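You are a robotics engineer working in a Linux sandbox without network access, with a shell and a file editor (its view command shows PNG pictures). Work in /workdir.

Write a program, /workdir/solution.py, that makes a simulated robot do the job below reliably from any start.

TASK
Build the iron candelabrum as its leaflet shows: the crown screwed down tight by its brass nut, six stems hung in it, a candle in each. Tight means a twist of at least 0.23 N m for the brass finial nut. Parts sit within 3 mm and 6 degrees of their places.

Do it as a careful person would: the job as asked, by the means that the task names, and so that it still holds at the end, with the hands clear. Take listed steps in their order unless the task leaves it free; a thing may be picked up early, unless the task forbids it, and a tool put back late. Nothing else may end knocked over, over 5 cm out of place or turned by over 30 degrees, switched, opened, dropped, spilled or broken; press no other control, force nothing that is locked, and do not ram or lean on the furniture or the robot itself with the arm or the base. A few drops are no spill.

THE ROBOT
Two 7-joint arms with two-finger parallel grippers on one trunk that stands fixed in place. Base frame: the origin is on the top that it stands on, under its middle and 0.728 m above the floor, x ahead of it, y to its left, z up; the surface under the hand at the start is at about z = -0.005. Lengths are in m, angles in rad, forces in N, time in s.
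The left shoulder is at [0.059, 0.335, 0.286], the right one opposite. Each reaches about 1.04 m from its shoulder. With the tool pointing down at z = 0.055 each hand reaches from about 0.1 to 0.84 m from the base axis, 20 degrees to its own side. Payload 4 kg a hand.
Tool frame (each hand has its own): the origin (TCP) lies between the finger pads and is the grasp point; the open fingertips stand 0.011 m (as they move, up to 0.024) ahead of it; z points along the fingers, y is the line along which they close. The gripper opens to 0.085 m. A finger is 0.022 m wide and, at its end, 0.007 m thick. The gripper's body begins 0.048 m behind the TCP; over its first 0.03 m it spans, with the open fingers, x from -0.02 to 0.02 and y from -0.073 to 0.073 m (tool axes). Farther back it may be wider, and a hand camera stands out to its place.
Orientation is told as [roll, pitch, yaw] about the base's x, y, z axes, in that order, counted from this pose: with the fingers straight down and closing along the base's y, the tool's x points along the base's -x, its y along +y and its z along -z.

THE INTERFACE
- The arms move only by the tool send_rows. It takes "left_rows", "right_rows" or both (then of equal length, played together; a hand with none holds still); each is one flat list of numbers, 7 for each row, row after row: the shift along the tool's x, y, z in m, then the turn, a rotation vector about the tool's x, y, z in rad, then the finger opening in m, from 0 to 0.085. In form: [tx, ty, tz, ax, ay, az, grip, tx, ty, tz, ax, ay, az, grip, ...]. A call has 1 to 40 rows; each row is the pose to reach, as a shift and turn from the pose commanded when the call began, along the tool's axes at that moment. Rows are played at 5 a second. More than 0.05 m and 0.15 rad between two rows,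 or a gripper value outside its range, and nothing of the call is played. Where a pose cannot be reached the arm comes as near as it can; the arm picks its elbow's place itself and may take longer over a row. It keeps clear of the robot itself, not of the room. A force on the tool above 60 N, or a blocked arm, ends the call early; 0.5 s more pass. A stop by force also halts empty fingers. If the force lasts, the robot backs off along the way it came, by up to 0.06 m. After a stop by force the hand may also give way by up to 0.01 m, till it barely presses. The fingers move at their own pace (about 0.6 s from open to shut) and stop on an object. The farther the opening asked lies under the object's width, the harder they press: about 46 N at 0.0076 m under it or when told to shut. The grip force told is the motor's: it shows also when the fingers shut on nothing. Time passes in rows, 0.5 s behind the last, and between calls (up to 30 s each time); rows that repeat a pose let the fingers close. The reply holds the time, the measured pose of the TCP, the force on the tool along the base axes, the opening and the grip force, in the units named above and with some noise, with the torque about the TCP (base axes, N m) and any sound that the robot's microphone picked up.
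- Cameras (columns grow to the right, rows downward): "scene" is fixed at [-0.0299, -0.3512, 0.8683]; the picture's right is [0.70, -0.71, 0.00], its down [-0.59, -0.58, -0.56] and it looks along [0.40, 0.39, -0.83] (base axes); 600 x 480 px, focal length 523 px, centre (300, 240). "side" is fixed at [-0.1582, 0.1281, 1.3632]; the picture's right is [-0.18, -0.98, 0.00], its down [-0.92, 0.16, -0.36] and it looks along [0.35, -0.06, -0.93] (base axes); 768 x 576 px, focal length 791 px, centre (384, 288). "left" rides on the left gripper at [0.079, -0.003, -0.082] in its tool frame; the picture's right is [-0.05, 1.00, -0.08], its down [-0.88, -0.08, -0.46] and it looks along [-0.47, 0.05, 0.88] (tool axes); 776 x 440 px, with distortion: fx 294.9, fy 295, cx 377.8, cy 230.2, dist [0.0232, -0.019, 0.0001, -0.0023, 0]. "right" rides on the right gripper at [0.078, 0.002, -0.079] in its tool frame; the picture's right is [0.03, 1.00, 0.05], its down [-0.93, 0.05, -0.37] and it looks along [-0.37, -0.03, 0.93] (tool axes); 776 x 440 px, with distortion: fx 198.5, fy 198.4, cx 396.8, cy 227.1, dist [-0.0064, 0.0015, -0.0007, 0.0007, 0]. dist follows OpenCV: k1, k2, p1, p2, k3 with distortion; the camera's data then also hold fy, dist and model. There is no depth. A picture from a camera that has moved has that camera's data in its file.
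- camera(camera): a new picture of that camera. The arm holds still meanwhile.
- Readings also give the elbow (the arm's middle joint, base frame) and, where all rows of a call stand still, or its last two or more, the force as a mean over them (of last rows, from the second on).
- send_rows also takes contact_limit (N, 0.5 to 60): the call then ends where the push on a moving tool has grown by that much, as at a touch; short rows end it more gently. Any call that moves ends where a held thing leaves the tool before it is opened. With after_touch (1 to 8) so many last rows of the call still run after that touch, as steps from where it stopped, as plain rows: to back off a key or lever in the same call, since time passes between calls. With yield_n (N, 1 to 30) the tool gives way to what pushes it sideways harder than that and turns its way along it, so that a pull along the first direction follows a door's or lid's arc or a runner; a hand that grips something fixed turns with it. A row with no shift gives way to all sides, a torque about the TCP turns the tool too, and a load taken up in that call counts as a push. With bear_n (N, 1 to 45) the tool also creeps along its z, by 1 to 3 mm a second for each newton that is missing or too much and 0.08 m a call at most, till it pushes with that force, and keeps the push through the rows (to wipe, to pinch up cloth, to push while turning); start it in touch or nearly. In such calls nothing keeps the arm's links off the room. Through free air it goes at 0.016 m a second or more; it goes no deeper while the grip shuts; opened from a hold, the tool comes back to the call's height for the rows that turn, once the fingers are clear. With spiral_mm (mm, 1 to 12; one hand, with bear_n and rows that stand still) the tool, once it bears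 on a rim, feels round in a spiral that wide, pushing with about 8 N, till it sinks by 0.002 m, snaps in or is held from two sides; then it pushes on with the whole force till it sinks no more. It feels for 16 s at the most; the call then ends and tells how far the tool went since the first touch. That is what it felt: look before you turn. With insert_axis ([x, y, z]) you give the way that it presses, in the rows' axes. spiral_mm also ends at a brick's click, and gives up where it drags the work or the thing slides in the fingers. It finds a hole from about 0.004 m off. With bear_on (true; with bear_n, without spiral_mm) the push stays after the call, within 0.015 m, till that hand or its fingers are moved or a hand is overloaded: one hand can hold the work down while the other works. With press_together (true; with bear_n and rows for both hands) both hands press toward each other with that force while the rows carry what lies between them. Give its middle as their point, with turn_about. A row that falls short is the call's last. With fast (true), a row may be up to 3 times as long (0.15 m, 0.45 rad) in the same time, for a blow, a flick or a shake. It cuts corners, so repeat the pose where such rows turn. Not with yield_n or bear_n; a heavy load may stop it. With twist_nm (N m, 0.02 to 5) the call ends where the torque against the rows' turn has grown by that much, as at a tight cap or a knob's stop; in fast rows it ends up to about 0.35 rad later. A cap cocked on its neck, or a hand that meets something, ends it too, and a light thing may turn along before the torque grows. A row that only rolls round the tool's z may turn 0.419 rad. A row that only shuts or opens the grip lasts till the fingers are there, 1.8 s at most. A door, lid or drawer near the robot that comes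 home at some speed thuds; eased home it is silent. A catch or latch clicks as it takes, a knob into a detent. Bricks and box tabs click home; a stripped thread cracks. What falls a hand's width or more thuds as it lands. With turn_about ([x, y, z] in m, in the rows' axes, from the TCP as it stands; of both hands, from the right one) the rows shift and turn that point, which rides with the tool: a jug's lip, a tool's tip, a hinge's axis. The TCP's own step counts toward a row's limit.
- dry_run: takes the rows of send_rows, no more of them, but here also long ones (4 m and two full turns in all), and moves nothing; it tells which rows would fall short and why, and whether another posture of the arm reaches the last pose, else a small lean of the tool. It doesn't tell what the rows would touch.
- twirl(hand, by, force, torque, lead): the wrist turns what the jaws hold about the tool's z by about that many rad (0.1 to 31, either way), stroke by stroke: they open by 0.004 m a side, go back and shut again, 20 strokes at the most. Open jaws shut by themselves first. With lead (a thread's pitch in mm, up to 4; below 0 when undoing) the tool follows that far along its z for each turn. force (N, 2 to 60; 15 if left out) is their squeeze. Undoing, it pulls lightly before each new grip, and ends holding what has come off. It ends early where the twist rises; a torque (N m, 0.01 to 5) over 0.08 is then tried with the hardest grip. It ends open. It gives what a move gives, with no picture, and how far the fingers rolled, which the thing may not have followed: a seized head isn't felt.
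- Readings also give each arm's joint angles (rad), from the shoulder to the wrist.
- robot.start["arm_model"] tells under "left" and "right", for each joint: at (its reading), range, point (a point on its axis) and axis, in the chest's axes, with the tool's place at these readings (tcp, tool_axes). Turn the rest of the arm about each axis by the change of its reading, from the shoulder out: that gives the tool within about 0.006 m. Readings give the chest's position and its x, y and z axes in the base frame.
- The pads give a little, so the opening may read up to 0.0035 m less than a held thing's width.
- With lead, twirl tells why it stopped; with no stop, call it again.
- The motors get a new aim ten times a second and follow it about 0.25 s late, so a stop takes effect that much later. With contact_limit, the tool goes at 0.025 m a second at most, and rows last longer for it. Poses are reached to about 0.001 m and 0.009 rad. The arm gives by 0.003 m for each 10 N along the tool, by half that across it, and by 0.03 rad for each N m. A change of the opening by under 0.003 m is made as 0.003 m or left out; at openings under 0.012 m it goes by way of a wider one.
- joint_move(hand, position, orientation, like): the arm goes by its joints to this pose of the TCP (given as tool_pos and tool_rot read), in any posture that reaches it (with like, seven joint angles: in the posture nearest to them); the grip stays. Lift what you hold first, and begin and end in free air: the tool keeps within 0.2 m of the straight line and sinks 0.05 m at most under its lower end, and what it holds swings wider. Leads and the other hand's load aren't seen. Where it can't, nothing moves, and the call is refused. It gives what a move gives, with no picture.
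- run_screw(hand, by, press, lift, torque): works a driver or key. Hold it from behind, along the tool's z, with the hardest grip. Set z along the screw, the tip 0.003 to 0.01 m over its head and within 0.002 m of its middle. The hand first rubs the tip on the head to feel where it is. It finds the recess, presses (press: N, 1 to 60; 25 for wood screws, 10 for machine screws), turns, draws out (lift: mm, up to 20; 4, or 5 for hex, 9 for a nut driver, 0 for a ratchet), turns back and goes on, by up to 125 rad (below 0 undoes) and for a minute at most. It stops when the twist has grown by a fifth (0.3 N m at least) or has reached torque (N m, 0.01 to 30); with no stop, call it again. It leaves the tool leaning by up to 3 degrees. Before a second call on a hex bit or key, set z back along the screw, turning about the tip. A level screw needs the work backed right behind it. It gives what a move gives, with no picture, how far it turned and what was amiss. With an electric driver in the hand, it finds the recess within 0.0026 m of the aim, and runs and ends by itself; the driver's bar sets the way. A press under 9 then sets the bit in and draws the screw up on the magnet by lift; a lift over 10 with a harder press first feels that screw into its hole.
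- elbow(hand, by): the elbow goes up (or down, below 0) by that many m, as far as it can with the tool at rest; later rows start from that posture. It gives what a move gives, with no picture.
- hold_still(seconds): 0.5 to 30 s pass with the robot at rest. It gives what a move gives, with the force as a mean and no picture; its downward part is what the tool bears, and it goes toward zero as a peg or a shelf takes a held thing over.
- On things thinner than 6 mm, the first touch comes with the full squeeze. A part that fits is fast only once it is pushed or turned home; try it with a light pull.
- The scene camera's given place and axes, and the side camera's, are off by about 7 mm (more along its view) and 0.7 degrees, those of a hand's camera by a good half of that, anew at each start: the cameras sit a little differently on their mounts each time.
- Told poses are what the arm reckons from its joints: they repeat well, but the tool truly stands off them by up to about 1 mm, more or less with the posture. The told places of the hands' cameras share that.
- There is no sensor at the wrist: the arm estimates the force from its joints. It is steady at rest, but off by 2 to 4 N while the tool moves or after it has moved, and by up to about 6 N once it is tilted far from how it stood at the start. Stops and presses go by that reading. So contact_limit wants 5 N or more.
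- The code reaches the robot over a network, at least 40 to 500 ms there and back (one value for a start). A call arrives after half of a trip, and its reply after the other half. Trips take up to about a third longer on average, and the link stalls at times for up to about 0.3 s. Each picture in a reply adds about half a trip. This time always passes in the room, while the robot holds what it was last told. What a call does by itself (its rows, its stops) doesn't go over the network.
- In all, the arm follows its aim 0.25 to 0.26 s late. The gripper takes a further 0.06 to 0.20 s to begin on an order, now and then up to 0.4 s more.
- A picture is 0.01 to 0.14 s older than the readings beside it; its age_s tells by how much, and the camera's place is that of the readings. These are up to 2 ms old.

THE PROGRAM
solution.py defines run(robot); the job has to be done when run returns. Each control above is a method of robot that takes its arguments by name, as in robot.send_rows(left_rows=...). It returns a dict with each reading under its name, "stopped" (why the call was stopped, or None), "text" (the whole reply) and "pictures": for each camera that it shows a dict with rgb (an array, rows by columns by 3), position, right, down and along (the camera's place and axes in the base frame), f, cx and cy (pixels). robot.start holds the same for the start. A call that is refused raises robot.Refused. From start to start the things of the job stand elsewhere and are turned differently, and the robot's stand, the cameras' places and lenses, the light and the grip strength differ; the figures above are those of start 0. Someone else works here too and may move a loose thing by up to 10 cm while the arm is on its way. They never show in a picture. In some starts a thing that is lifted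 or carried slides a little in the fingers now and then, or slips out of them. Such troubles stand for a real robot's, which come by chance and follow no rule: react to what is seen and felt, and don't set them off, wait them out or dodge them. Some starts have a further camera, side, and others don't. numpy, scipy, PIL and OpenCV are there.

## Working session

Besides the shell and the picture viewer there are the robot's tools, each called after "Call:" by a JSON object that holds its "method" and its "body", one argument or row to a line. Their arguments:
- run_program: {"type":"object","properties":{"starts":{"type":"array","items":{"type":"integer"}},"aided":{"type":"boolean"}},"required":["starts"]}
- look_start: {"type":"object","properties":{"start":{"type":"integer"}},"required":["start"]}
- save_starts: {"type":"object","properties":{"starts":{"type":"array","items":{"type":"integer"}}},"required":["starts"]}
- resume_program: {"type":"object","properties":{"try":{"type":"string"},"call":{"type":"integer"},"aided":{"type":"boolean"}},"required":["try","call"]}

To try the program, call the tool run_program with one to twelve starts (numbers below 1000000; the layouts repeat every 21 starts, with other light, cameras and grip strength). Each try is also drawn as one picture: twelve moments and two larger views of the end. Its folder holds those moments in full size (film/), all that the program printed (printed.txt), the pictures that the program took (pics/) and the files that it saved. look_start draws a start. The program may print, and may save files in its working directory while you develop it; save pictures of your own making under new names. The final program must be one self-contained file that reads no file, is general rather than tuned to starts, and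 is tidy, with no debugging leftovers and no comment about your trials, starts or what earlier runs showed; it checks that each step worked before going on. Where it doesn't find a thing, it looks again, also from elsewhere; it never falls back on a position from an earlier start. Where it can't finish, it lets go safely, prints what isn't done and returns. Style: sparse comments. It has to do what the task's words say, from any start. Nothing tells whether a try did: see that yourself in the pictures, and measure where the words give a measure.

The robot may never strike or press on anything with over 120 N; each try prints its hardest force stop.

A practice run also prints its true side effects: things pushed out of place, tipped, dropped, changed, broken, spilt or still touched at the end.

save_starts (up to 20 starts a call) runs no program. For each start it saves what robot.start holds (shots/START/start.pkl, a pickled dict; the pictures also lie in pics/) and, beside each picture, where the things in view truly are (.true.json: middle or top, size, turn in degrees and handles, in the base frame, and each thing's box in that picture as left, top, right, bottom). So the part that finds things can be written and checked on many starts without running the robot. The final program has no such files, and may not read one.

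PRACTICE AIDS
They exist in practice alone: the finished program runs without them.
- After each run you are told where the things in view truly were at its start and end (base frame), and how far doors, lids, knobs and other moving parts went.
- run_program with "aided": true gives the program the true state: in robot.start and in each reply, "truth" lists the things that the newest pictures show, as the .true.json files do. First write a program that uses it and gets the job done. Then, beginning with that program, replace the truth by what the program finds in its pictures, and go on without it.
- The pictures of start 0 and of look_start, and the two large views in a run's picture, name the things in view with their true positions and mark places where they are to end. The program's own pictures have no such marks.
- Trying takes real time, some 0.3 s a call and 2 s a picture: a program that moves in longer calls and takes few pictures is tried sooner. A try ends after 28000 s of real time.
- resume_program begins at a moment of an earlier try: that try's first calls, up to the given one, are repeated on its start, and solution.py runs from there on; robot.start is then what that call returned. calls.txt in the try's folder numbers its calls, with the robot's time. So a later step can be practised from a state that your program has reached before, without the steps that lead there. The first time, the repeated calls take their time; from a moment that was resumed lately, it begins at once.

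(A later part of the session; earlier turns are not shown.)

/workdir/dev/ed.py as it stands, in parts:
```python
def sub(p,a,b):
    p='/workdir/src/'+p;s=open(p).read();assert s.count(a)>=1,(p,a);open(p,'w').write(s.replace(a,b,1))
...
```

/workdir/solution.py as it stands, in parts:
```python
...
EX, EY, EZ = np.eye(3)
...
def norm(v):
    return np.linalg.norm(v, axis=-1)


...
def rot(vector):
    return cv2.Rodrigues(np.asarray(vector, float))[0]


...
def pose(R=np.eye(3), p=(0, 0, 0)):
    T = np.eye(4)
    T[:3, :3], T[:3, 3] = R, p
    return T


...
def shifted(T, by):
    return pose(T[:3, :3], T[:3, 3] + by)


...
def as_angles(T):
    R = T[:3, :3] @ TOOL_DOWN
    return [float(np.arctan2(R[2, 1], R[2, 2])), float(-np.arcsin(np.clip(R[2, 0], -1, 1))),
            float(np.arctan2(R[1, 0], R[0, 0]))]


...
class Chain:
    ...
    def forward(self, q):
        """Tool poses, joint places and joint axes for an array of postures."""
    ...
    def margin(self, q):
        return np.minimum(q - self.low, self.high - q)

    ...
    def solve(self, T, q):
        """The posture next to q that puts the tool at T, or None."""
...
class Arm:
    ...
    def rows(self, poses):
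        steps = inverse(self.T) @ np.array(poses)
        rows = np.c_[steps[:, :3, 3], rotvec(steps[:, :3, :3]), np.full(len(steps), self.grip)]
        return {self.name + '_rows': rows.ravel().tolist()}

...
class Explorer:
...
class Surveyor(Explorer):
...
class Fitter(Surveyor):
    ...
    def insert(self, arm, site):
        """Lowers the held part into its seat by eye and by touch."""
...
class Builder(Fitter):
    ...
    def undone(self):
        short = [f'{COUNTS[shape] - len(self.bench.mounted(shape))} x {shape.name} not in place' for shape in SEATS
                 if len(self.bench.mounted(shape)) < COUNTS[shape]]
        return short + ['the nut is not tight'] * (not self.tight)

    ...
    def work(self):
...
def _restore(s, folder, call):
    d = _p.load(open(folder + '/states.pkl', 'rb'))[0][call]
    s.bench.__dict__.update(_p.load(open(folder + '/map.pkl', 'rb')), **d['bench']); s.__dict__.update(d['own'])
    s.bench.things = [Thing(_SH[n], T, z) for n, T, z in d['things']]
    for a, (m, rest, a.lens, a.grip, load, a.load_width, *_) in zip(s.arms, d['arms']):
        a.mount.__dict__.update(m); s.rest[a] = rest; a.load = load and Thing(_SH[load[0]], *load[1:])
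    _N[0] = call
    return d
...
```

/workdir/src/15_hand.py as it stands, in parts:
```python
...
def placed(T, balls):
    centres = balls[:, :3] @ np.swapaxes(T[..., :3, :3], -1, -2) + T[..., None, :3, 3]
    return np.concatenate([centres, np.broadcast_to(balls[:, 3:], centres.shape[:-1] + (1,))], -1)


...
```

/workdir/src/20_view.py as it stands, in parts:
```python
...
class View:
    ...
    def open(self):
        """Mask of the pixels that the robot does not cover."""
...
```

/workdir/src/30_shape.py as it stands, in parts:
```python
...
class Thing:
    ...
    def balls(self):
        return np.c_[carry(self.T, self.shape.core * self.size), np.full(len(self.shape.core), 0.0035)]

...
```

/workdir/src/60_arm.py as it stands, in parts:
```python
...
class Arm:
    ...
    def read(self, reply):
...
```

```bash
cd /workdir && cat src/85_skills.py src/90_job.py dev/log.py dev/mk.sh dev/ed.py
```

```text
# ---------------------------------------------------------------- handling the parts

class Fitter(Surveyor):
    def __init__(self, robot):
        super().__init__(robot)
        self.visit, self.failed = None, []
        self.tight = False

    def shunned(self, arm, tools):
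        """The extra cost of tool poses like those at which something went wrong."""
        cost = np.zeros(len(tools))
        for visit in self.failed:
            alike = (norm(tools[:, :3, 3] - visit.tool[:3, 3]) < 0.03) & (np.sum(tools[:, :3, :3] * visit.tool[:3, :3], (1, 2)) > 2.7)
            cost += 4 * alike * (visit.arm is arm)
        return cost

    def grasp(self, visit):
        arm, thing, self.visit = visit.arm, visit.site.thing, visit
        grip = inverse(thing.T) @ visit.tool
        arm.fingers(visit.opening)
        self.travel(arm, shifted(visit.tool, visit.empty), visit.first)
        arm.way_out, views = [arm.T], []
        for share in (0.45, 0):
            views.append(self.snap(arm))
            if not self.confirm(thing, views):
                raise Trouble(f'the {thing.shape.name} is not where it was')
            arm.glide(shifted(thing.T @ grip, visit.empty * share), 0.005, contact_limit=8)
        arm.fingers(visit.grip.width - 0.0045 if thing.shape is CANDLE else 0, 2)
        if not max(visit.grip.width - 0.0035, 0.0007) < arm.width < visit.grip.width + 0.0035:
            arm.fingers(visit.opening)
            raise Trouble(f'the fingers missed the {thing.shape.name}')
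        off = (inverse(arm.T) @ thing.T @ grip)[:3, 3]
        return thing.moved(arm.T @ shifted(inverse(grip), off * (1, 0, 1)))

    def take(self, visit):
        arm = visit.arm
        arm.hold(self.grasp(visit))
        self.bench.things.remove(visit.site.thing)
        arm.way_out = [shifted(arm.T, shift) for shift in visit.loaded]
        while arm.way_out:
            arm.glide(arm.way_out[0], 0.008)
            arm.way_out.pop(0)
        self.check_load(arm)

    def check_load(self, arm):
        """Sees how the part sits in the hand now."""
        view, guess = self.snap(arm), arm.held
        fits = [fit_held(guess, [view], arm.T, self.bench.things, loose) for loose in (0.3, 1, 3)]
        best = max(zip(fits, (0, 0.04, 0.08)), key=lambda pair: pair[0].match - pair[1])[0]
        if best.match > 0.25:
            arm.hold(best)
        return view

    def put(self, arm, goals):
        """Puts the held part down at the best of the goals, and leaves."""
        shape = arm.load.shape
        self.visit = visit = best_visit(self.reach(arm), goals, Grip(inverse(arm.load.T), arm.width), arm.q, False, self.shunned)
        if not visit:
            raise Trouble(f'no way to put the {shape.name} there')
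        self.travel(arm, shifted(visit.tool, visit.loaded[-1]), visit.first)
        arm.way_out = [arm.T]
        if visit.site.carrier:
            thing = self.insert(arm, visit.site)
        else:
            thing = self.lay(arm, visit.site.thing)
        self.let_go(arm, thing, visit.empty)
        if shape is NUT and visit.site.carrier:
            self.tighten(arm, thing)
        self.leave(arm, thing, visit.opening, visit.empty)

    def let_go(self, arm, thing, back):
        self.bench.things.append(thing)
        arm.load, arm.way_out = None, [shifted(arm.T, back)]

    def leave(self, arm, thing, opening, back):
        arm.fingers(opening, 2)
        arm.glide(shifted(arm.T, back), 0.012)
        arm.way_out = []
        if not self.confirm(thing, [self.snap(arm)]):
            raise Trouble(f'the {thing.shape.name} did not stay where it was put')

    @staticmethod
    def aim(arm, bottom, axis):
        """The tool pose that gives the held part this bottom and axis."""
        held = arm.held
        return shifted(turned(arm.T, swing(held.axis, axis), held.at(0)), bottom - held.at(0))

    def lay(self, arm, goal):
        self.check_load(arm)
        T = self.aim(arm, goal.at(0), goal.axis)
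        arm.glide(shifted(T, EZ * 0.025), 0.015)
        if not arm.line(shifted(T, -EZ * 0.008), 0.003, contact_limit=5):
            raise Trouble(f'nothing bears the {goal.shape.name}')
        return arm.held.moved(shifted(goal.T, (arm.held.at(0) - goal.at(0)) * (1, 1, 0)))

    def insert(self, arm, site):
        """Lowers the held part into its seat by eye and by touch."""
        shape, carrier = site.thing.shape, site.carrier
        spot, entry = carry(inverse(carrier.T), site.thing.at(0)), ENTRY[shape] * carrier.size

        def above(height):
            return self.aim(arm, carry(carrier.T, spot + EZ * entry) + EZ * (height - entry), EZ)

        def height():
            return arm.held.at(0)[2] - carry(carrier.T, spot)[2]

        for gap in (0.01, 0.003):
            if not self.confirm(carrier, [self.check_load(arm)]):
                raise Trouble(f'the {carrier.shape.name} is not where it was')
            arm.glide(above(entry + gap), 0.006, 0.0004 + gap / 10)
        arm.line(above(-0.005), 0.004 if shape is STEM else 0.002, contact_limit=6)
        if height() > entry - 0.003:
            arm.line(arm.T, rest=2, bear_n=6, spiral_mm=4)
            if height() > entry - 0.002:
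                raise Trouble(f'the {shape.name} did not find its seat')
        for force in (6, 12, 22) if shape is not NUT else ():
            if height() > 0.0015 or force == 6 and shape is CANDLE:
                arm.line(arm.T, rest=int(8 + height() / 0.003), bear_n=force, insert_axis=(-arm.T[2, :3]).tolist())
        if height() > 0.004 and shape is not NUT:
            raise Trouble(f'the {shape.name} is stuck above its seat')
        return arm.held.moved(pose((above(0) @ arm.load.T)[:3, :3], carry(carrier.T, spot)))

    def tighten(self, arm, nut):
        start = arm.T[2, 3]
        for _ in range(7):
            if arm.read(self.robot.twirl(hand=arm.name, by=14, force=20, lead=1.25, torque=0.36)):
                break
        arm.way_out = [shifted(arm.T, EZ * 0.075)]
        self.tight = 'twist' in (arm.reply['stopped'] or '')
        if not self.tight:
            raise Trouble('the nut did not come tight')


# ---------------------------------------------------------------- the job

class Builder(Fitter):
    def crowding(self, reach, centre, yaw):
        """How little room the finished candelabrum, and a hand over each of its eyes, would have there."""
        size, T = self.bench.size, pose(rot(EZ * yaw), centre)
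        eyes = EYES * size + EZ * (COLLAR_TOP + EYE_TOP) * size
        parts = [Thing(CROWN, pose(p=EZ * COLLAR_TOP * size), size)] + [Thing(STEM, pose(p=eye - EZ * STEM_SEAT * size), size) for eye in eyes]
        hands = np.array([beads(eye + EZ * 0.1, eye + EZ * 0.3, 0.05) for eye in eyes])
        gap = reach.room(placed(T, np.vstack([part.balls() for part in parts])))
        return 1500 * max(0.008 - gap, 0) + 60 * np.maximum(0.01 - reach.room(placed(T, hands)), 0).sum()

    def room_round(self, foot):
        fixed = np.vstack([MAST_BALLS] + [arm.column for arm in self.arms])
        return Reach(self.arms[0], self.bench, fixed, [foot, self.bench.the(CROWN)])

    def make_room(self):
        """Shifts the foot a little if the candelabrum would not fit where it stands. Returns whether it did."""
        foot = self.bench.the(FOOT)
        reach = self.room_round(foot)

        def cost(shift):
            return min(self.crowding(reach, foot.at(0) + shift, yaw) for yaw in CROWN_YAWS) + 40 * norm(shift)

        staying = cost(np.zeros(3))
        shifts = [length * way for length in (0.025, 0.042) for way in heading(np.arange(12) * np.pi / 6)] if staying > 3 else []
        shifts = [shift for shift in shifts if reach.room(foot.moved(shifted(foot.T, shift + EZ * 0.004)).balls()) > 0.008]
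        shift = min(shifts, key=cost, default=np.zeros(3))
        visit = cost(shift) < staying - 2 and self.plan(foot, [Site(foot.moved(shifted(foot.T, shift)), [(0, [EZ * 0.006])])])[1]
        if visit:
            arm, goal = visit.arm, foot.moved(shifted(foot.T, shift))
            self.grasp(visit)
            start = arm.T
            try:
                for by in (EZ * 0.012, EZ * 0.012 + shift, shift):
                    arm.line(shifted(start, by), 0.005)
            finally:
                foot.T = shifted(foot.T, (arm.T[:3, 3] - start[:3, 3]) * (1, 1, 0))
                self.leave(arm, foot, visit.opening, visit.empty)
        return bool(visit)

    def goals(self, shape):
        bench = self.bench
        if shape is CROWN:
            seat, foot = bench.seats(CROWN)[0]
            reach = self.room_round(foot)
            return [site_of(seat.moved(pose(rot(EZ * yaw), seat.at(0))), bench, self.crowding(reach, foot.at(0), yaw)) for yaw in CROWN_YAWS]
        sites = [site_of(seat, bench) for seat, _ in bench.free_seats(shape)]
        if shape is STEM:
            # Eyes that a tilted hand can reach are kept for the last.
            foot = bench.the(FOOT)
            reach = Reach(self.arms[0], bench, np.vstack([MAST_BALLS] + [arm.column for arm in self.arms]), bench.assembly())
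            for site in sites:
                cup = site.thing.at(CUP_TOP)
                out = unit((cup - foot.at(0)) * (1, 1, 0)) + 0.3 * EZ
                spans = [norm(cup + 0.3 * out - arm.chain.shoulder) for arm in self.arms]
                site.cost = 1.5 * (reach.room(beads(cup + 0.1 * out, cup + 0.3 * out, 0.045)) > 0) * (1 + 0.5 * (min(spans) > 0.28))
        return sites

    def twirler(self):
        """The arm that has the better room to roll over the stud."""
        return min(self.arms, key=lambda arm: abs(norm((self.bench.the(FOOT).at(0) - arm.chain.shoulder)[:2]) - 0.44))

    def free_spots(self, thing):
        bench, foot = self.bench, self.bench.the(FOOT).at(0)
        spots = Grid((*(foot[:2] - 0.5), bench.table), (*(foot[:2] + 0.5), bench.table), 0.025).points.reshape(-1, 3)
        taken = np.vstack([other.points() for other in bench.things if other is not thing] + [bench.clutter, foot + 1.1 * EYES]
                          + [base * (1, 1, 0) + 0.6 * EYES for base in (EZ, *(arm.chain.shoulder for arm in self.arms))])
        room = spatial.cKDTree(taken[:, :2]).query(spots[:, :2])[0]
        top = spatial.cKDTree(bench.surface[abs(bench.surface[:, 2] - bench.table) < 0.007])
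        solid = np.mean(top.query(spots[:, None] + np.vstack([0.3 * EYES, 0.8 * EYES]))[0] < 0.015, axis=1)
        solid[norm(spots - self.crown_place) < 0.1] = 1
        worth = np.minimum(room, 0.13) + 0.15 * solid - 0.12 * norm(spots - foot) - 0.12 * norm(spots - 0.33 * EX)
        chosen = []
        for _ in range(4):
            chosen.append(spots[worth.argmax()])
            worth[norm(spots - chosen[-1]) < 0.07] = -1
        return chosen

    def parking(self, thing):
        """Free places on the table, with poses from which the thing is easy to take."""
        shape, sites = thing.shape, []
        rise = {STEM: 0.2495}.get(shape, 0)
        axes = [*(np.sqrt(1 - rise ** 2) * heading(np.arange(8) * np.pi / 4) + rise * EZ)] + [EZ] * (shape is NUT)
        reaches = [self.reach(arm, [thing]) for arm in self.arms]
        for (rank, spot), axis in itertools.product(enumerate(self.free_spots(thing)), axes):
            goal = thing.moved(along_axis(axis, spot - axis * PROBES[shape][1] * 0.7))
            site = Site(goal.moved(shifted(goal.T, EZ * (self.bench.table - goal.points()[:, 2].min()))), [(0, [EZ * 0.06])])
            standing = axis[2] == 1
            grips = [grip for grip in grips_for(shape, thing.size) if abs(lean(grip.tool) - (0 if standing else np.pi / 4)) < 0.1]
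            visits = [best_visit(reach, [site], grip, self.rest[reach.arm], True, self.shunned)
                      for reach in reaches for grip in grips if not standing or reach.arm is self.twirler()]
            site.cost = min((visit.cost for visit in visits if visit), default=np.inf) + 0.3 * rank + 6 * (shape is NUT and not standing)
            sites.append(site)
        return sorted(sites, key=lambda site: site.cost)[:16]

    def plan(self, thing, goals, firm=True, limit=np.inf):
        arms = [self.twirler()] if thing.shape is NUT and firm else self.arms
        grips = [grip for grip in grips_for(thing.shape, thing.size) if grip.firm or not firm]
        return best_transfer([self.reach(arm, [thing]) for arm in arms], site_of(thing, self.bench), goals, grips, self.shunned, limit)

    def move(self, visit, goals):
        self.take(visit)
        self.put(visit.arm, goals)

    def park(self, thing):
        goals = self.parking(thing)
        visit = self.plan(thing, goals, firm=False)[1]
        if visit:
            self.move(visit, goals)
        return bool(visit)

    def mount(self, shape):
        """Brings one more part of this shape to its seat, or nearer to it. Returns whether there was a way."""
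        bench, goals = self.bench, self.goals(shape)
        loose = [thing for thing in bench.all(shape) if thing not in bench.mounted(shape)]
        options = []
        for thing in sorted(loose, key=lambda thing: (thing.axis[2] < 0.98, bool(bench.socket(thing)), norm(thing.at(0) - bench.the(FOOT).at(0)))):
            options.append((*self.plan(thing, goals), goals))
            if options[-1][0] < 6:
                break
        else:
            for thing in loose if min(option[0] for option in options) > 8 else ():
                parking = self.parking(thing)
                cost, visit = self.plan(thing, parking, firm=False)
                options.append((cost + 2, visit, parking))
        _, visit, goals = min(options, key=lambda option: option[0])
        if visit:
            self.move(visit, goals)
        return bool(visit)

    def prepare(self):
        """Clears the space that the crown will cover. Returns whether there was anything to do."""
        bench, foot = self.bench, self.bench.the(FOOT)
        if not self.foot_settled:
            self.foot_settled = True
            if self.make_room():
                return True
        under = [thing for thing in bench.things if thing.shape in PROBES and not bench.socket(thing) and thing.at(0)[2] < bench.table + 0.02
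                 and norm((thing.at(PROBES[thing.shape][1]) - foot.at(0))[:2]) < 0.18 and (thing.axis[2] < 0.98 or thing.shape is NUT)]
        return any(self.park(thing) for thing in under)

    def retighten(self):
        nut, arm = self.bench.the(NUT), self.twirler()
        visit = best_visit(self.reach(arm, [nut]), [site_of(nut, self.bench)], grips_for(NUT, nut.size)[0], arm.q, True, self.shunned)
        if visit:
            self.grasp(visit)
            self.tighten(arm, nut)
            self.leave(arm, nut, visit.opening, visit.empty)
        return bool(visit)

    def step(self):
        """Does the next thing that the leaflet asks for. Returns False when nothing more can be done."""
        bench = self.bench
        for arm in self.arms:
            if arm.load:
                self.put(arm, self.goals(arm.load.shape))
                return True
        if not bench.mounted(CROWN) and self.prepare():
            return True
        for shape in SEATS:
            if bench.free_seats(shape) and len(bench.all(shape)) > len(bench.mounted(shape)) and self.mount(shape):
                return True
            if shape is NUT and not self.tight:
                return bool(bench.mounted(NUT)) and self.retighten()
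        return False

    def recover(self):
        visit, self.visit = self.visit, None
        for arm in self.arms:
            while arm.way_out:
                arm.line(arm.way_out.pop(0), 0.01)
        if visit:
            self.failed.append(visit)
            self.review(visit.arm.T[:3, 3])

    def undone(self):
        short = [f'{COUNTS[shape] - len(self.bench.mounted(shape))} x {shape.name} not in place' for shape in SEATS
                 if len(self.bench.mounted(shape)) < COUNTS[shape]]
        return short + ['the nut is not tight'] * (not self.tight)

    def build(self):
        self.survey()
        self.foot_settled, self.crown_place = False, self.bench.the(CROWN).at(0)
        self.work()

    def work(self):
        troubles, checked = 0, False
        while troubles < 6:
            try:
                self.recover()
                if self.step():
                    self.visit, checked = None, False
                elif checked:
                    return
                else:
                    self.review(self.bench.the(FOOT).at(0))
                    checked = True
            except Trouble as trouble:
                print(trouble)
                troubles += 1


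CROWN_YAWS = np.arange(6) * np.pi / 18


def run(robot):
    builder = Builder(robot)
    builder.build()
    print('Not done: ' + '; '.join(builder.undone()) if builder.undone() else 'The candelabrum is built.')


# ======================================================== development logging
import time as _t, pickle as _p, sys as _s, traceback as _tb
cv2.setNumThreads(1)
_N = [0, 0]
_SH = {k.name: k for k in COUNTS}
Shape.__reduce__ = lambda s: (str, (s.name,))
def _mm(v): return '[' + ' '.join('%.1f' % (1000 * x) for x in v) + ']'
class _Robot:
    def __init__(s, r): s.r, s.start, s.Refused, s.t = r, r.start, r.Refused, r.start['t']
    def __getattr__(s, n):
        def call(**k):
            _N[0] += 1
            x = getattr(s.r, n)(**k)
            if n == 'camera': _N[1] += 1; s.truth = x.get('truth'); return x
            s.t = x.get('t', s.t)
            h = k.get('hand') or ('left' if 'left_rows' in k else 'right')
            extra = [l[:150].replace('the force on the tool changed by as much as was asked', 'TOUCH').split('; the commanded')[0] for l in x['text'].split('\n') if l and not l.startswith(('t:', 'left_', 'right_', 'chest', 'left joints', 'right joints'))]
            print('    #%d' % _N[0], n[:5], h[0], 't%.0f' % s.t, _mm(x[h + '_tool_pos']), 'F', np.round(x[h + '_ft_force'], 0), 'w%.1f' % (1000 * x[h + '_gripper_width']),
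                  *['%s=%s' % (a, b) for a, b in k.items() if a in ('contact_limit', 'bear_n', 'spiral_mm')], *['!' + e for e in extra])
            return x
        return call
def _wrap(cls, name, before=None, after=None):
    f = getattr(cls, name)
    def g(s, *a, **k):
        b = before(s, *a, **k) if before else None
        r = f(s, *a, **k)
        if after: after(s, r, b, *a, **k)
        return r
    setattr(cls, name, g)
_fit0, _last = fit, []
def fit(*a, **k):
    r = _fit0(*a, **k); _last.append(r); del _last[:-12]; return r
def _th(t): return '%s %s t%.1f' % (t.shape.name, _mm(t.at(0)), np.degrees(np.arccos(np.clip(t.axis[2], -1, 1))))
def _true(s, t):
    L = [x for x in (getattr(s.robot, '__dict__', {}).get('truth') or []) if t.shape.name in x['name'].split()[-2:] and not (t.shape is CANDLE and 'stem' in x['name'])]
    if not L: return ''
    c = t.at(t.shape.points[:, 2].max() / 2); x = min(L, key=lambda x: norm(x['centre'] - c)); return ' TRUE %s t%s' % (_mm(x['centre'] - c), x['tilt'])
_wrap(Surveyor, 'confirm', lambda s, t, *a, **k: t.at(0), lambda s, r, b, t, v, *a, **k: print('   see', _th(t), 'moved', _mm(_last[-1].at(0) - b), 'm%.2f' % _last[-1].match, 'n%d' % len(v), '' if r else 'NOT SEEN', _true(s, t)))
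_wrap(Fitter, 'check_load', lambda s, a: a.load, lambda s, r, b, a: print('   held', _th(a.held), 'slid', _mm(a.load.at(0) - b.at(0)), 'm', *['%.2f' % f.match for f in _last[-3:]], _true(s, a.held)))
def _v(v): return '%s cost %.1f lean %d w%.0f/%.0f way %s' % (v.arm.name, v.cost, np.degrees(lean(v.tool)), 1e3 * v.grip.width, 1e3 * v.opening, _mm(v.loaded[0]))
_wrap(Fitter, 'grasp', lambda s, v, *a, **k: print(' GRASP', _th(v.site.thing), _v(v)))
_wrap(Fitter, 'insert', lambda s, a, *_: print(' INSERT', _th(s.visit.site.thing), _v(s.visit)), lambda s, r, b, a, *_: print('   inserted, off', _mm(a.held.at(0) - r.at(0))))
_wrap(Fitter, 'lay', lambda s, a, *_: print(' LAY', _th(s.visit.site.thing), _v(s.visit)))
_wrap(Surveyor, 'find', lambda s, *a: list(s.bench.things), lambda s, r, b, *a: print(' FOUND', *['\n     %s m%.2f' % (_th(t), t.match) for t in s.bench.things if t not in b], 'missing', [k.name for k in s.missing()], 'hints', [_mm(h) for h in r]))
_views = []
def _keep(s, v, b, arm):
    c = copy.copy(v); c.rgb = c._open = None; c.mount = arm.name; _views.append((_N[0], c.__dict__))
_wrap(Explorer, 'snap', None, _keep)
def _state(s):
    b = s.bench
    if not hasattr(s, '_saved'):
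        s._saved = 1; _p.dump(dict(surface=b.surface.astype(np.float32), clutter=b.clutter, unseen=b.unseen), open('map.pkl', 'wb'))
    own = {k: v for k, v in s.__dict__.items() if isinstance(v, (bool, int, float, np.ndarray)) and k != '_saved'}
    _states[_N[0]] = dict(things=[(t.shape.name, t.T, t.size) for t in b.things], bench=dict(table=b.table, wall=b.wall, size=b.size), own=own,
        arms=[(a.mount.__dict__, s.rest[a], a.lens, a.grip, a.load and (a.load.shape.name, a.load.T, a.load.size), a.load_width, a.q, a.T) for a in s.arms])
    _p.dump((_states, _views), open('states.pkl', 'wb'))
    print('STEP at call', _N[0], 't%.0f cpu%.0f' % (s.robot.t, _t.process_time()), [len(b.mounted(k)) for k in SEATS])
_states = {}
_wrap(Builder, 'step', _state)
def _restore(s, folder, call):
    d = _p.load(open(folder + '/states.pkl', 'rb'))[0][call]
    s.bench.__dict__.update(_p.load(open(folder + '/map.pkl', 'rb')), **d['bench']); s.__dict__.update(d['own'])
    s.bench.things = [Thing(_SH[n], T, z) for n, T, z in d['things']]
    for a, (m, rest, a.lens, a.grip, load, a.load_width, *_) in zip(s.arms, d['arms']):
        a.mount.__dict__.update(m); s.rest[a] = rest; a.load = load and Thing(_SH[load[0]], *load[1:])
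    _N[0] = call
    return d
_run = run
def run(robot):
    r = _Robot(robot)
    if RESUME:
        r.start = dict(r.start, pictures={h: robot.camera(camera=h)['pictures'][h] for h in ('left', 'right')})
        def build(s): _restore(s, *RESUME); _N[0] += 2; s.work()
        Builder.build = build
    try: _run(r)
    except Exception: print('CRASH', _tb.format_exc())
    _p.dump((_states, _views), open('states.pkl', 'wb'))
    print('END t%.0f cpu%.0f calls %d pics %d' % (r.t, _t.process_time(), *_N), ' ' * 4000)
#!/bin/bash
# mk.sh [folder call] : development build
cd /workdir; cat src/*.py dev/log.py > solution.py
if [ -n "$1" ]; then echo "RESUME = ('/workdir/runs/$1', $2)" >> solution.py; else echo "RESUME = None" >> solution.py; fi
python -c "import solution"
def sub(p,a,b):
    p='/workdir/src/'+p;s=open(p).read();assert s.count(a)>=1,(p,a);open(p,'w').write(s.replace(a,b,1))
def cut(p,a,b,new=''):
    "replace from marker a up to (not including) marker b; b None = to the end"
    p='/workdir/src/'+p;s=open(p).read();i=s.index(a);j=len(s) if b is None else s.index(b,i);open(p,'w').write(s[:i]+new+s[j:])
```

```bash
cd /workdir && python - <<'E'
exec(open('dev/ed.py').read())
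sub('15_hand.py','centres = balls[:, :3] @','centres = balls[..., :3] @')
sub('15_hand.py','np.broadcast_to(balls[:, 3:],','np.broadcast_to(balls[..., 3:],')
E
sed -i "s/, ' ' \* 4000)/)\n    print('\\\\n' * 0 + ' ' * 4000)/" dev/log.py; tail -3 dev/log.py
for s in 2 0 14; do grep -v '^    #' runs/014_start$s/printed.txt | cut -c1-200 | grep -v '^  File\|^    [ a-z]*[~^]' | head -40; done; ls runs/014_start2 shots | head -60; cat src/45_find.py | head -30
```

```text
    _p.dump((_states, _views), open('states.pkl', 'wb'))
    print('END t%.0f cpu%.0f calls %d pics %d' % (r.t, _t.process_time(), *_N))
    print('\n' * 0 + ' ' * 4000)
 FOUND 
     foot [291.8 -224.0 -6.1] t0.0 m0.70 
     crown [244.6 87.7 -6.8] t0.0 m0.61 
     rack [413.9 -423.7 -5.6] t0.0 m0.56 
     strip [267.1 -442.0 -5.3] t0.0 m0.61 missing ['nut', 'stem', 'candle'] hints []
 FOUND missing ['nut', 'stem', 'candle'] hints []
 FOUND 
     nut [212.1 -46.0 8.5] t90.5 m0.60 
     stem [450.3 -486.2 8.6] t0.4 m0.51 
     stem [384.9 -491.3 8.5] t0.3 m0.51 
     stem [446.3 -420.6 8.7] t0.3 m0.54 
     stem [380.8 -425.5 8.6] t0.0 m0.53 
     stem [442.2 -356.4 8.3] t0.3 m0.53 
     stem [376.4 -360.2 8.4] t0.0 m0.53 
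     candle [274.6 -555.4 -0.1] t0.9 m0.44 
     candle [271.7 -510.2 0.0] t0.3 m0.52 
     candle [268.6 -464.7 -0.2] t0.2 m0.49 
     candle [265.5 -420.2 -0.2] t0.3 m0.51 
     candle [262.4 -374.9 0.1] t0.6 m0.50 
     candle [259.4 -328.9 0.3] t0.2 m0.48 missing [] hints []
STEP at call 47 t110 cpu28 [0, 0, 0, 0]
CRASH Traceback (most recent call last):
    try: _run(r)
    builder.build()
    self.work()
    if self.step():
    r = f(s, *a, **k)
    if not bench.mounted(CROWN) and self.prepare():
    if self.make_room():
    staying = cost(np.zeros(3))
    return min(self.crowding(reach, foot.at(0) + shift, yaw) for yaw in CROWN_YAWS) + 40 * norm(shift)
    return min(self.crowding(reach, foot.at(0) + shift, yaw) for yaw in CROWN_YAWS) + 40 * norm(shift)
    return 1500 * max(0.008 - gap, 0) + 60 * np.maximum(0.01 - reach.room(placed(T, hands)), 0).sum()
    centres = balls[:, :3] @ np.swapaxes(T[..., :3, :3], -1, -2) + T[..., None, :3, 3]
ValueError: matmul: Input operand 1 has a mismatch in its core dimension 0, with gufunc signature (n?,k),(k,m?)->(n?,m?) (size 3 is different from 4)

END t110 cpu28 calls 47 pics 22                                                                                                                                                                         
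 FOUND 
     foot [345.3 124.6 -4.4] t0.0 m0.75 
     crown [245.4 430.1 -4.3] t0.0 m0.65 
     rack [420.4 -97.2 -4.4] t0.0 m0.66 
     strip [258.2 -123.1 -3.8] t0.0 m0.69 missing ['nut', 'stem', 'candle'] hints []
 FOUND missing ['nut', 'stem', 'candle'] hints []
 FOUND 
     nut [189.4 197.4 9.8] t89.6 m0.57 
     stem [392.0 -169.9 10.2] t0.6 m0.61 
     stem [454.7 -94.9 10.2] t0.7 m0.60 
     stem [385.6 -101.0 10.3] t0.2 m0.62 
     stem [448.5 -24.7 10.0] t0.3 m0.59 
     stem [377.8 -31.7 10.1] t0.5 m0.62 
     stem [603.4 -126.6 -0.8] t75.7 m0.64 
     candle [271.0 -243.1 1.1] t0.2 m0.60 
     candle [266.0 -195.0 1.1] t0.2 m0.69 
     candle [261.2 -146.7 1.3] t0.6 m0.59 
     candle [256.6 -99.3 1.3] t0.2 m0.58 
     candle [251.2 -51.9 1.1] t0.6 m0.64 
     candle [246.3 -4.2 0.8] t0.8 m0.69 missing [] hints []
STEP at call 47 t93 cpu31 [0, 0, 0, 0]
CRASH Traceback (most recent call last):
    try: _run(r)
    builder.build()
    self.work()
    if self.step():
    r = f(s, *a, **k)
    if not bench.mounted(CROWN) and self.prepare():
    if self.make_room():
    staying = cost(np.zeros(3))
    return min(self.crowding(reach, foot.at(0) + shift, yaw) for yaw in CROWN_YAWS) + 40 * norm(shift)
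    return min(self.crowding(reach, foot.at(0) + shift, yaw) for yaw in CROWN_YAWS) + 40 * norm(shift)
    return 1500 * max(0.008 - gap, 0) + 60 * np.maximum(0.01 - reach.room(placed(T, hands)), 0).sum()
    centres = balls[:, :3] @ np.swapaxes(T[..., :3, :3], -1, -2) + T[..., None, :3, 3]
ValueError: matmul: Input operand 1 has a mismatch in its core dimension 0, with gufunc signature (n?,k),(k,m?)->(n?,m?) (size 3 is different from 4)

END t93 cpu31 calls 47 pics 22                                                                                                                                                                          
 FOUND 
     foot [334.0 27.9 -6.9] t0.0 m0.72 
     crown [330.1 368.2 -7.7] t0.0 m0.64 
     rack [366.5 -179.3 -6.7] t0.0 m0.66 
     strip [210.5 -178.5 -6.4] t0.0 m0.76 missing ['nut', 'stem', 'candle'] hints []
 FOUND missing ['nut', 'stem', 'candle'] hints []
 FOUND 
     nut [109.8 182.7 6.1] t87.9 m0.61 
     stem [328.4 -242.1 6.9] t0.5 m0.57 
     stem [333.1 -176.6 6.9] t0.3 m0.61 
     stem [402.9 -116.8 6.8] t0.2 m0.59 
     stem [337.2 -111.9 6.8] t0.4 m0.59 
     stem [489.8 -260.2 -3.7] t75.6 m0.63 
     stem [457.8 -122.1 -4.0] t75.7 m0.63 
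     candle [203.1 -291.6 -2.4] t0.4 m0.64 
     candle [206.3 -246.8 -2.0] t0.6 m0.65 
     candle [209.2 -201.3 -1.8] t0.6 m0.68 
     candle [211.8 -156.4 -1.8] t0.1 m0.58 
     candle [214.8 -111.2 -1.5] t0.2 m0.58 
     candle [217.7 -65.9 -1.3] t0.5 m0.56 missing [] hints []
STEP at call 47 t100 cpu31 [0, 0, 0, 0]
CRASH Traceback (most recent call last):
    try: _run(r)
    builder.build()
    self.work()
    if self.step():
    r = f(s, *a, **k)
    if not bench.mounted(CROWN) and self.prepare():
    if self.make_room():
    staying = cost(np.zeros(3))
    return min(self.crowding(reach, foot.at(0) + shift, yaw) for yaw in CROWN_YAWS) + 40 * norm(shift)
    return min(self.crowding(reach, foot.at(0) + shift, yaw) for yaw in CROWN_YAWS) + 40 * norm(shift)
    return 1500 * max(0.008 - gap, 0) + 60 * np.maximum(0.01 - reach.room(placed(T, hands)), 0).sum()
    centres = balls[:, :3] @ np.swapaxes(T[..., :3, :3], -1, -2) + T[..., None, :3, 3]
ValueError: matmul: Input operand 1 has a mismatch in its core dimension 0, with gufunc signature (n?,k),(k,m?)->(n?,m?) (size 3 is different from 4)

END t100 cpu31 calls 47 pics 22                                                                                                                                                                         
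runs/014_start2:
calls.txt
film
film.png
map.pkl
pics
printed.txt
solution.py
states.pkl

shots:
0
10
11
12
13
14
15
16
17
18
19
2
20
21
22
23
24
25
26
3
30
4
43
5
51
6
7
8
# ---------------------------------------------------------------- finding the big things

class Grid:
    def __init__(self, low, high, step):
        self.low, self.step = np.array(low, float), step
        self.points = np.stack(np.meshgrid(*(np.arange(a, b + step / 2, step) for a, b in zip(low, high)), indexing='ij'), -1)

    def index(self, points):
        return np.moveaxis((points - self.low) / self.step, -1, 0)


def peaks(score, spacing, count):
    top = np.argwhere((score == ndimage.maximum_filter(score, spacing)) & (score > 0))
    return [tuple(at) for at in top[np.argsort(-score[tuple(top.T)])[:count]]]


def level_edges(views, grid):
    """The edges on which the views agree at the level of a flat grid, as complex numbers with twice their angle."""
    total, count = 0, 2
    for view in views:
        pixels = view.project(grid.points[:, :, 0])
        tones = sample(view.smooth(), pixels)
        seen = cv2.erode(view.sees(pixels).astype(np.uint8), None)
        slope = (cv2.Sobel(tones, -1, 0, 1) + 1j * cv2.Sobel(tones, -1, 1, 0)) / (8 * tones.mean(axis=2, keepdims=True) + 80)
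        total, count = total + seen * (slope ** 2).mean(axis=2) / ((abs(slope) ** 2).mean(axis=2) + 0.06 ** 2), count + seen
    return total / count


def circle(radius):
    normals = np.exp(2j * np.pi * np.arange(120) / 120)
```

```bash
cd /workdir && cat > dev/mock.py <<'E'
"""mock.py runfolder [call]: plays the planner against a perfect robot (no vision)."""
import sys,os,pickle,re,time
sys.path.insert(0,'/workdir'); os.chdir('/tmp')
import numpy as np, solution as S
from solution import *
folder='/workdir/runs/'+sys.argv[1]; start=int(re.search(r'start(\d+)',folder).group(1))
st=pickle.load(open(folder+'/states.pkl','rb'))[0]; call=int(sys.argv[2]) if len(sys.argv)>2 else min(st)
class R:
    class Refused(Exception): pass
    def __init__(s):
        s.start=pickle.load(open('/workdir/shots/0/start.pkl','rb')); s.t=0; s.r=dict(s.start)
    def out(s,a,q,stopped=None):
        T=a.chain.forward(q)[0]
        s.r.update({a.name+'_tool_pos':T[:3,3],a.name+'_tool_rot':as_angles(T),a.name+'_joint angles':q,'stopped':stopped,'text':''}); return dict(s.r)
    def joint_move(s,hand,position,orientation,like):
        a=B.arms[hand=='right']; s.t+=abs(a.q-like).max()/.33+1; return s.out(a,np.array(like))
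    def twirl(s,hand,**k):
        a=B.arms[hand=='right']; s.t+=240; s.r[hand+'_gripper_width']=.045; return s.out(a,a.chain.solve(shifted(a.T,-EZ*.009),a.q),'the twist at the wrist rose to the torque asked for')
    def send_rows(s,left_rows=None,right_rows=None,**k):
        a=B.arms[left_rows is None]; rows=np.reshape(left_rows or right_rows,(-1,7)); q=a.q; s.t+=len(rows)*.2+.8
        assert len(rows)<=40; d=np.diff(np.vstack([np.zeros(7),rows]),axis=0); assert norm(d[:,:3]).max()<=.05 and norm(d[:,3:6]).max()<=(.419 if abs(d[:,:5]).max()<1e-6 else .15),d
        for r in rows:
            q2=a.chain.solve(a.T@pose(rot(r[3:6]),r[:3]),q)
            if q2 is None or a.chain.margin(q2).min()<0: print('   !!! row unreachable'); break
            q=q2
        g=rows[-1,6]; w=a.load_width if a.load else B.visit.grip.width if B.visit else 0
        s.r[a.name+'_gripper_width']=max(g,w)
        return s.out(a,q,'touch' if k.get('contact_limit')==5 else None)
r=R(); B=Builder(r); d=S._restore(B,folder,call)
for a,x in zip(B.arms,d['arms']): r.r[a.name+'_gripper_width']=a.load_width if a.load else a.grip; a.read(r.out(a,x[6]))
Explorer.snap=lambda s,a:None; Surveyor.confirm=lambda *a,**k:True; Fitter.check_load=lambda s,a,*x,**k:None; Surveyor.review=lambda s,*a,**k:print(' REVIEW')
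if os.environ.get('PRE'): exec(os.environ['PRE'])
B.work(); print('UNDONE',B.undone(),'t%.0f cpu%.0f'%(r.t,time.process_time()))
E
dev/mk.sh && export OMP_NUM_THREADS=1 OPENBLAS_NUM_THREADS=1 && (python dev/mock.py 014_start2 > /tmp/m2.txt 2>&1 & python dev/mock.py 014_start14 > /tmp/m14.txt 2>&1; wait; grep -v inserted /tmp/m2.txt; grep -v inserted /tmp/m14.txt)
```

```text
STEP at call 47 t0 cpu0 [0, 0, 0, 0]
 GRASP crown [244.8 88.0 -6.0] t0.0 right cost 1.4 lean 0 w3/21 way [0.0 0.0 110.0]
 INSERT crown [291.8 -223.9 107.4] t0.0 right cost 0.5 lean 0 w3/21 way [0.0 0.0 27.9]
STEP at call 47 t33 cpu1 [1, 0, 0, 0]
 GRASP nut [212.1 -46.0 8.5] t90.5 right cost 3.3 lean 30 w29/40 way [0.0 0.0 110.0]
 LAY nut [266.8 1.1 -6.0] t0.0 right cost 6.5 lean 59 w29/47 way [0.0 0.0 60.0]
STEP at call 47 t70 cpu6 [1, 0, 0, 0]
 GRASP nut [266.8 1.1 -6.0] t0.0 left cost 2.4 lean 0 w29/47 way [0.0 0.0 110.0]
 INSERT nut [291.8 -223.9 118.0] t0.0 left cost 2.7 lean 0 w29/41 way [-0.0 -0.0 17.3]
STEP at call 47 t359 cpu8 [1, 1, 0, 0]
 GRASP stem [376.4 -360.2 8.4] t0.0 right cost 1.8 lean 0 w24/42 way [0.0 0.0 77.1]
 INSERT stem [396.5 -223.9 48.8] t0.0 right cost 1.0 lean 0 w24/42 way [-0.0 -0.0 77.1]
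STEP at call 47 t405 cpu10 [1, 1, 1, 0]
 GRASP stem [442.2 -356.4 8.3] t0.3 right cost 1.0 lean 0 w24/42 way [-0.2 0.4 77.1]
 INSERT stem [344.2 -133.2 48.8] t0.0 right cost 1.2 lean 0 w24/42 way [-0.0 -0.0 77.1]
STEP at call 47 t437 cpu11 [1, 1, 2, 0]
 GRASP stem [380.8 -425.5 8.6] t0.0 right cost 1.5 lean 30 w24/42 way [0.1 -0.0 77.1]
 INSERT stem [187.2 -223.9 48.8] t0.0 right cost 1.5 lean 29 w24/42 way [-0.0 -0.0 77.1]
STEP at call 47 t469 cpu13 [1, 1, 3, 0]
 GRASP stem [446.3 -420.6 8.7] t0.3 right cost 1.2 lean 0 w24/42 way [0.1 -0.4 77.1]
 INSERT stem [239.5 -133.2 48.8] t0.0 right cost 3.2 lean 0 w24/42 way [-0.0 -0.0 77.1]
STEP at call 47 t502 cpu15 [1, 1, 4, 0]
 GRASP stem [384.9 -491.3 8.5] t0.3 right cost 1.3 lean 0 w24/42 way [0.2 0.4 77.1]
 INSERT stem [344.2 -314.5 48.8] t0.0 right cost 3.6 lean 0 w24/42 way [-0.0 -0.0 77.1]
STEP at call 47 t535 cpu17 [1, 1, 5, 0]
 GRASP stem [450.3 -486.2 8.6] t0.4 right cost 1.5 lean 29 w24/42 way [0.4 -0.3 77.1]
 INSERT stem [239.5 -314.5 48.8] t0.0 right cost 3.0 lean 29 w24/42 way [-0.0 -0.0 77.1]
STEP at call 47 t566 cpu19 [1, 1, 6, 0]
 GRASP candle [262.4 -374.9 0.1] t0.6 right cost 2.6 lean 14 w18/29 way [-0.0 0.2 24.1]
 INSERT candle [344.2 -314.5 133.3] t0.0 right cost 0.3 lean 15 w18/36 way [0.0 0.0 24.1]
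STEP at call 47 t600 cpu21 [1, 1, 6, 1]
 GRASP candle [265.5 -420.2 -0.2] t0.3 right cost 1.8 lean 29 w18/33 way [-0.0 0.1 24.1]
 INSERT candle [239.5 -314.5 133.3] t0.0 right cost 0.6 lean 29 w18/36 way [0.0 -0.0 24.1]
STEP at call 47 t634 cpu23 [1, 1, 6, 2]
 GRASP candle [268.6 -464.7 -0.2] t0.2 right cost 1.9 lean 15 w18/36 way [-0.0 -0.1 24.1]
 INSERT candle [396.5 -223.9 133.3] t0.0 right cost 0.5 lean 14 w18/36 way [0.0 0.0 24.1]
STEP at call 47 t670 cpu25 [1, 1, 6, 3]
 GRASP candle [271.7 -510.2 0.0] t0.3 right cost 2.0 lean 0 w18/36 way [-0.1 0.0 24.1]
 INSERT candle [344.2 -133.2 133.3] t0.0 right cost 0.6 lean 0 w18/36 way [0.0 0.0 24.1]
STEP at call 47 t706 cpu27 [1, 1, 6, 4]
 GRASP candle [274.6 -555.4 -0.1] t0.9 right cost 1.1 lean 0 w18/36 way [-0.0 -0.4 24.1]
 INSERT candle [239.5 -133.2 133.3] t0.0 right cost 0.8 lean 0 w18/36 way [-0.0 -0.0 24.1]
STEP at call 47 t745 cpu29 [1, 1, 6, 5]
 REVIEW
STEP at call 47 t745 cpu32 [1, 1, 6, 5]
UNDONE ['1 x candle not in place'] t745 cpu35
STEP at call 47 t0 cpu0 [0, 0, 0, 0]
 GRASP crown [330.2 368.3 -7.3] t0.0 right cost 1.5 lean 0 w3/21 way [0.0 0.0 110.0]
 INSERT crown [333.8 27.9 105.1] t0.0 right cost 0.6 lean 0 w3/21 way [0.0 0.0 27.7]
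STEP at call 47 t32 cpu1 [1, 0, 0, 0]
 GRASP nut [109.8 182.7 6.1] t87.9 right cost 1.4 lean 2 w29/47 way [0.0 0.0 110.0]
 LAY nut [326.4 245.4 7.1] t90.0 right cost 10.5 lean 13 w29/46 way [0.0 0.0 60.0]
STEP at call 47 t65 cpu4 [1, 0, 0, 0]
 GRASP nut [326.3 245.4 7.1] t90.0 left cost 2.0 lean 30 w29/47 way [0.0 0.0 110.0]
 LAY nut [333.8 252.9 -7.3] t0.0 left cost 6.0 lean 59 w29/47 way [0.0 0.0 60.0]
STEP at call 47 t117 cpu8 [1, 0, 0, 0]
 GRASP nut [333.8 252.9 -7.3] t0.0 right cost 2.2 lean 0 w29/47 way [0.0 0.0 110.0]
 INSERT nut [333.8 27.9 115.7] t0.0 right cost 2.6 lean 0 w29/41 way [0.0 0.0 17.2]
STEP at call 47 t413 cpu10 [1, 1, 0, 0]
 GRASP stem [337.2 -111.9 6.8] t0.4 right cost 1.0 lean 0 w24/42 way [0.4 -0.3 76.5]
 INSERT stem [281.9 -62.0 47.0] t0.0 right cost 0.9 lean 0 w24/42 way [0.0 0.0 76.5]
STEP at call 47 t442 cpu12 [1, 1, 1, 0]
 GRASP stem [402.9 -116.8 6.8] t0.2 right cost 1.0 lean 0 w24/42 way [-0.1 0.2 76.5]
 INSERT stem [281.9 117.7 47.0] t0.0 right cost 1.1 lean 0 w24/42 way [0.0 0.0 76.5]
STEP at call 47 t474 cpu14 [1, 1, 2, 0]
 GRASP stem [333.1 -176.6 6.9] t0.3 right cost 1.4 lean 0 w24/42 way [0.2 -0.4 76.5]
 INSERT stem [230.0 27.9 47.0] t0.0 right cost 1.1 lean 0 w24/42 way [0.0 0.0 76.5]
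STEP at call 47 t506 cpu15 [1, 1, 3, 0]
 GRASP stem [328.4 -242.1 6.9] t0.5 right cost 1.7 lean 0 w24/42 way [0.6 0.1 76.5]
 INSERT stem [437.5 27.9 47.0] t0.0 right cost 1.2 lean 0 w24/42 way [0.0 0.0 76.5]
STEP at call 47 t537 cpu18 [1, 1, 4, 0]
 GRASP stem [457.8 -122.1 -4.0] t75.7 right cost 1.8 lean 30 w24/42 way [0.0 0.0 110.0]
 INSERT stem [385.6 -62.0 47.0] t0.0 right cost 4.8 lean 45 w24/41 way [0.0 0.0 76.5]
STEP at call 47 t571 cpu21 [1, 1, 5, 0]
 GRASP stem [489.8 -260.2 -3.7] t75.6 right cost 1.7 lean 29 w24/42 way [0.0 0.0 110.0]
 LAY stem [220.1 277.9 -3.9] t75.6 right cost 2.5 lean 3 w24/42 way [0.0 0.0 60.0]
STEP at call 47 t604 cpu26 [1, 1, 5, 0]
 GRASP stem [220.1 277.9 -3.9] t75.6 left cost 1.3 lean 30 w24/42 way [0.0 0.0 110.0]
 INSERT stem [385.6 117.7 47.0] t0.0 left cost 4.6 lean 45 w24/42 way [0.0 0.0 76.5]
STEP at call 47 t656 cpu27 [1, 1, 6, 0]
 GRASP candle [217.7 -65.9 -1.3] t0.5 left cost 1.7 lean 0 w18/33 way [0.0 -0.2 23.9]
 INSERT candle [281.9 117.7 130.8] t0.0 left cost 0.3 lean 0 w18/36 way [0.0 0.0 23.9]
STEP at call 47 t692 cpu28 [1, 1, 6, 1]
 GRASP candle [214.8 -111.2 -1.5] t0.2 left cost 0.9 lean 0 w18/36 way [-0.1 -0.1 23.9]
 INSERT candle [281.9 -62.0 130.8] t0.0 left cost 0.2 lean 0 w18/36 way [0.0 0.0 23.9]
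STEP at call 47 t725 cpu29 [1, 1, 6, 2]
 GRASP candle [211.8 -156.4 -1.8] t0.1 left cost 0.5 lean 0 w18/36 way [-0.0 0.0 23.9]
 INSERT candle [385.6 -62.0 130.8] t0.0 left cost 0.2 lean 0 w18/36 way [0.0 -0.0 23.9]
STEP at call 47 t754 cpu30 [1, 1, 6, 3]
 GRASP candle [209.2 -201.3 -1.8] t0.6 left cost 0.6 lean 0 w18/36 way [-0.3 -0.0 23.9]
 INSERT candle [437.5 27.9 130.8] t0.0 left cost 0.3 lean 0 w18/36 way [0.0 0.0 23.9]
STEP at call 47 t787 cpu31 [1, 1, 6, 4]
 GRASP candle [206.3 -246.8 -2.0] t0.6 left cost 0.7 lean 0 w18/36 way [-0.2 0.2 23.9]
 INSERT candle [230.0 27.9 130.8] t0.0 left cost 0.4 lean 0 w18/36 way [0.0 0.0 23.9]
STEP at call 47 t819 cpu31 [1, 1, 6, 5]
 GRASP candle [203.1 -291.6 -2.4] t0.4 left cost 0.9 lean 0 w18/36 way [-0.1 0.1 23.9]
 INSERT candle [385.6 117.7 130.8] t0.0 left cost 0.5 lean 0 w18/36 way [0.0 -0.0 23.9]
STEP at call 47 t855 cpu32 [1, 1, 6, 6]
 REVIEW
STEP at call 47 t855 cpu32 [1, 1, 6, 6]
UNDONE [] t855 cpu32
```

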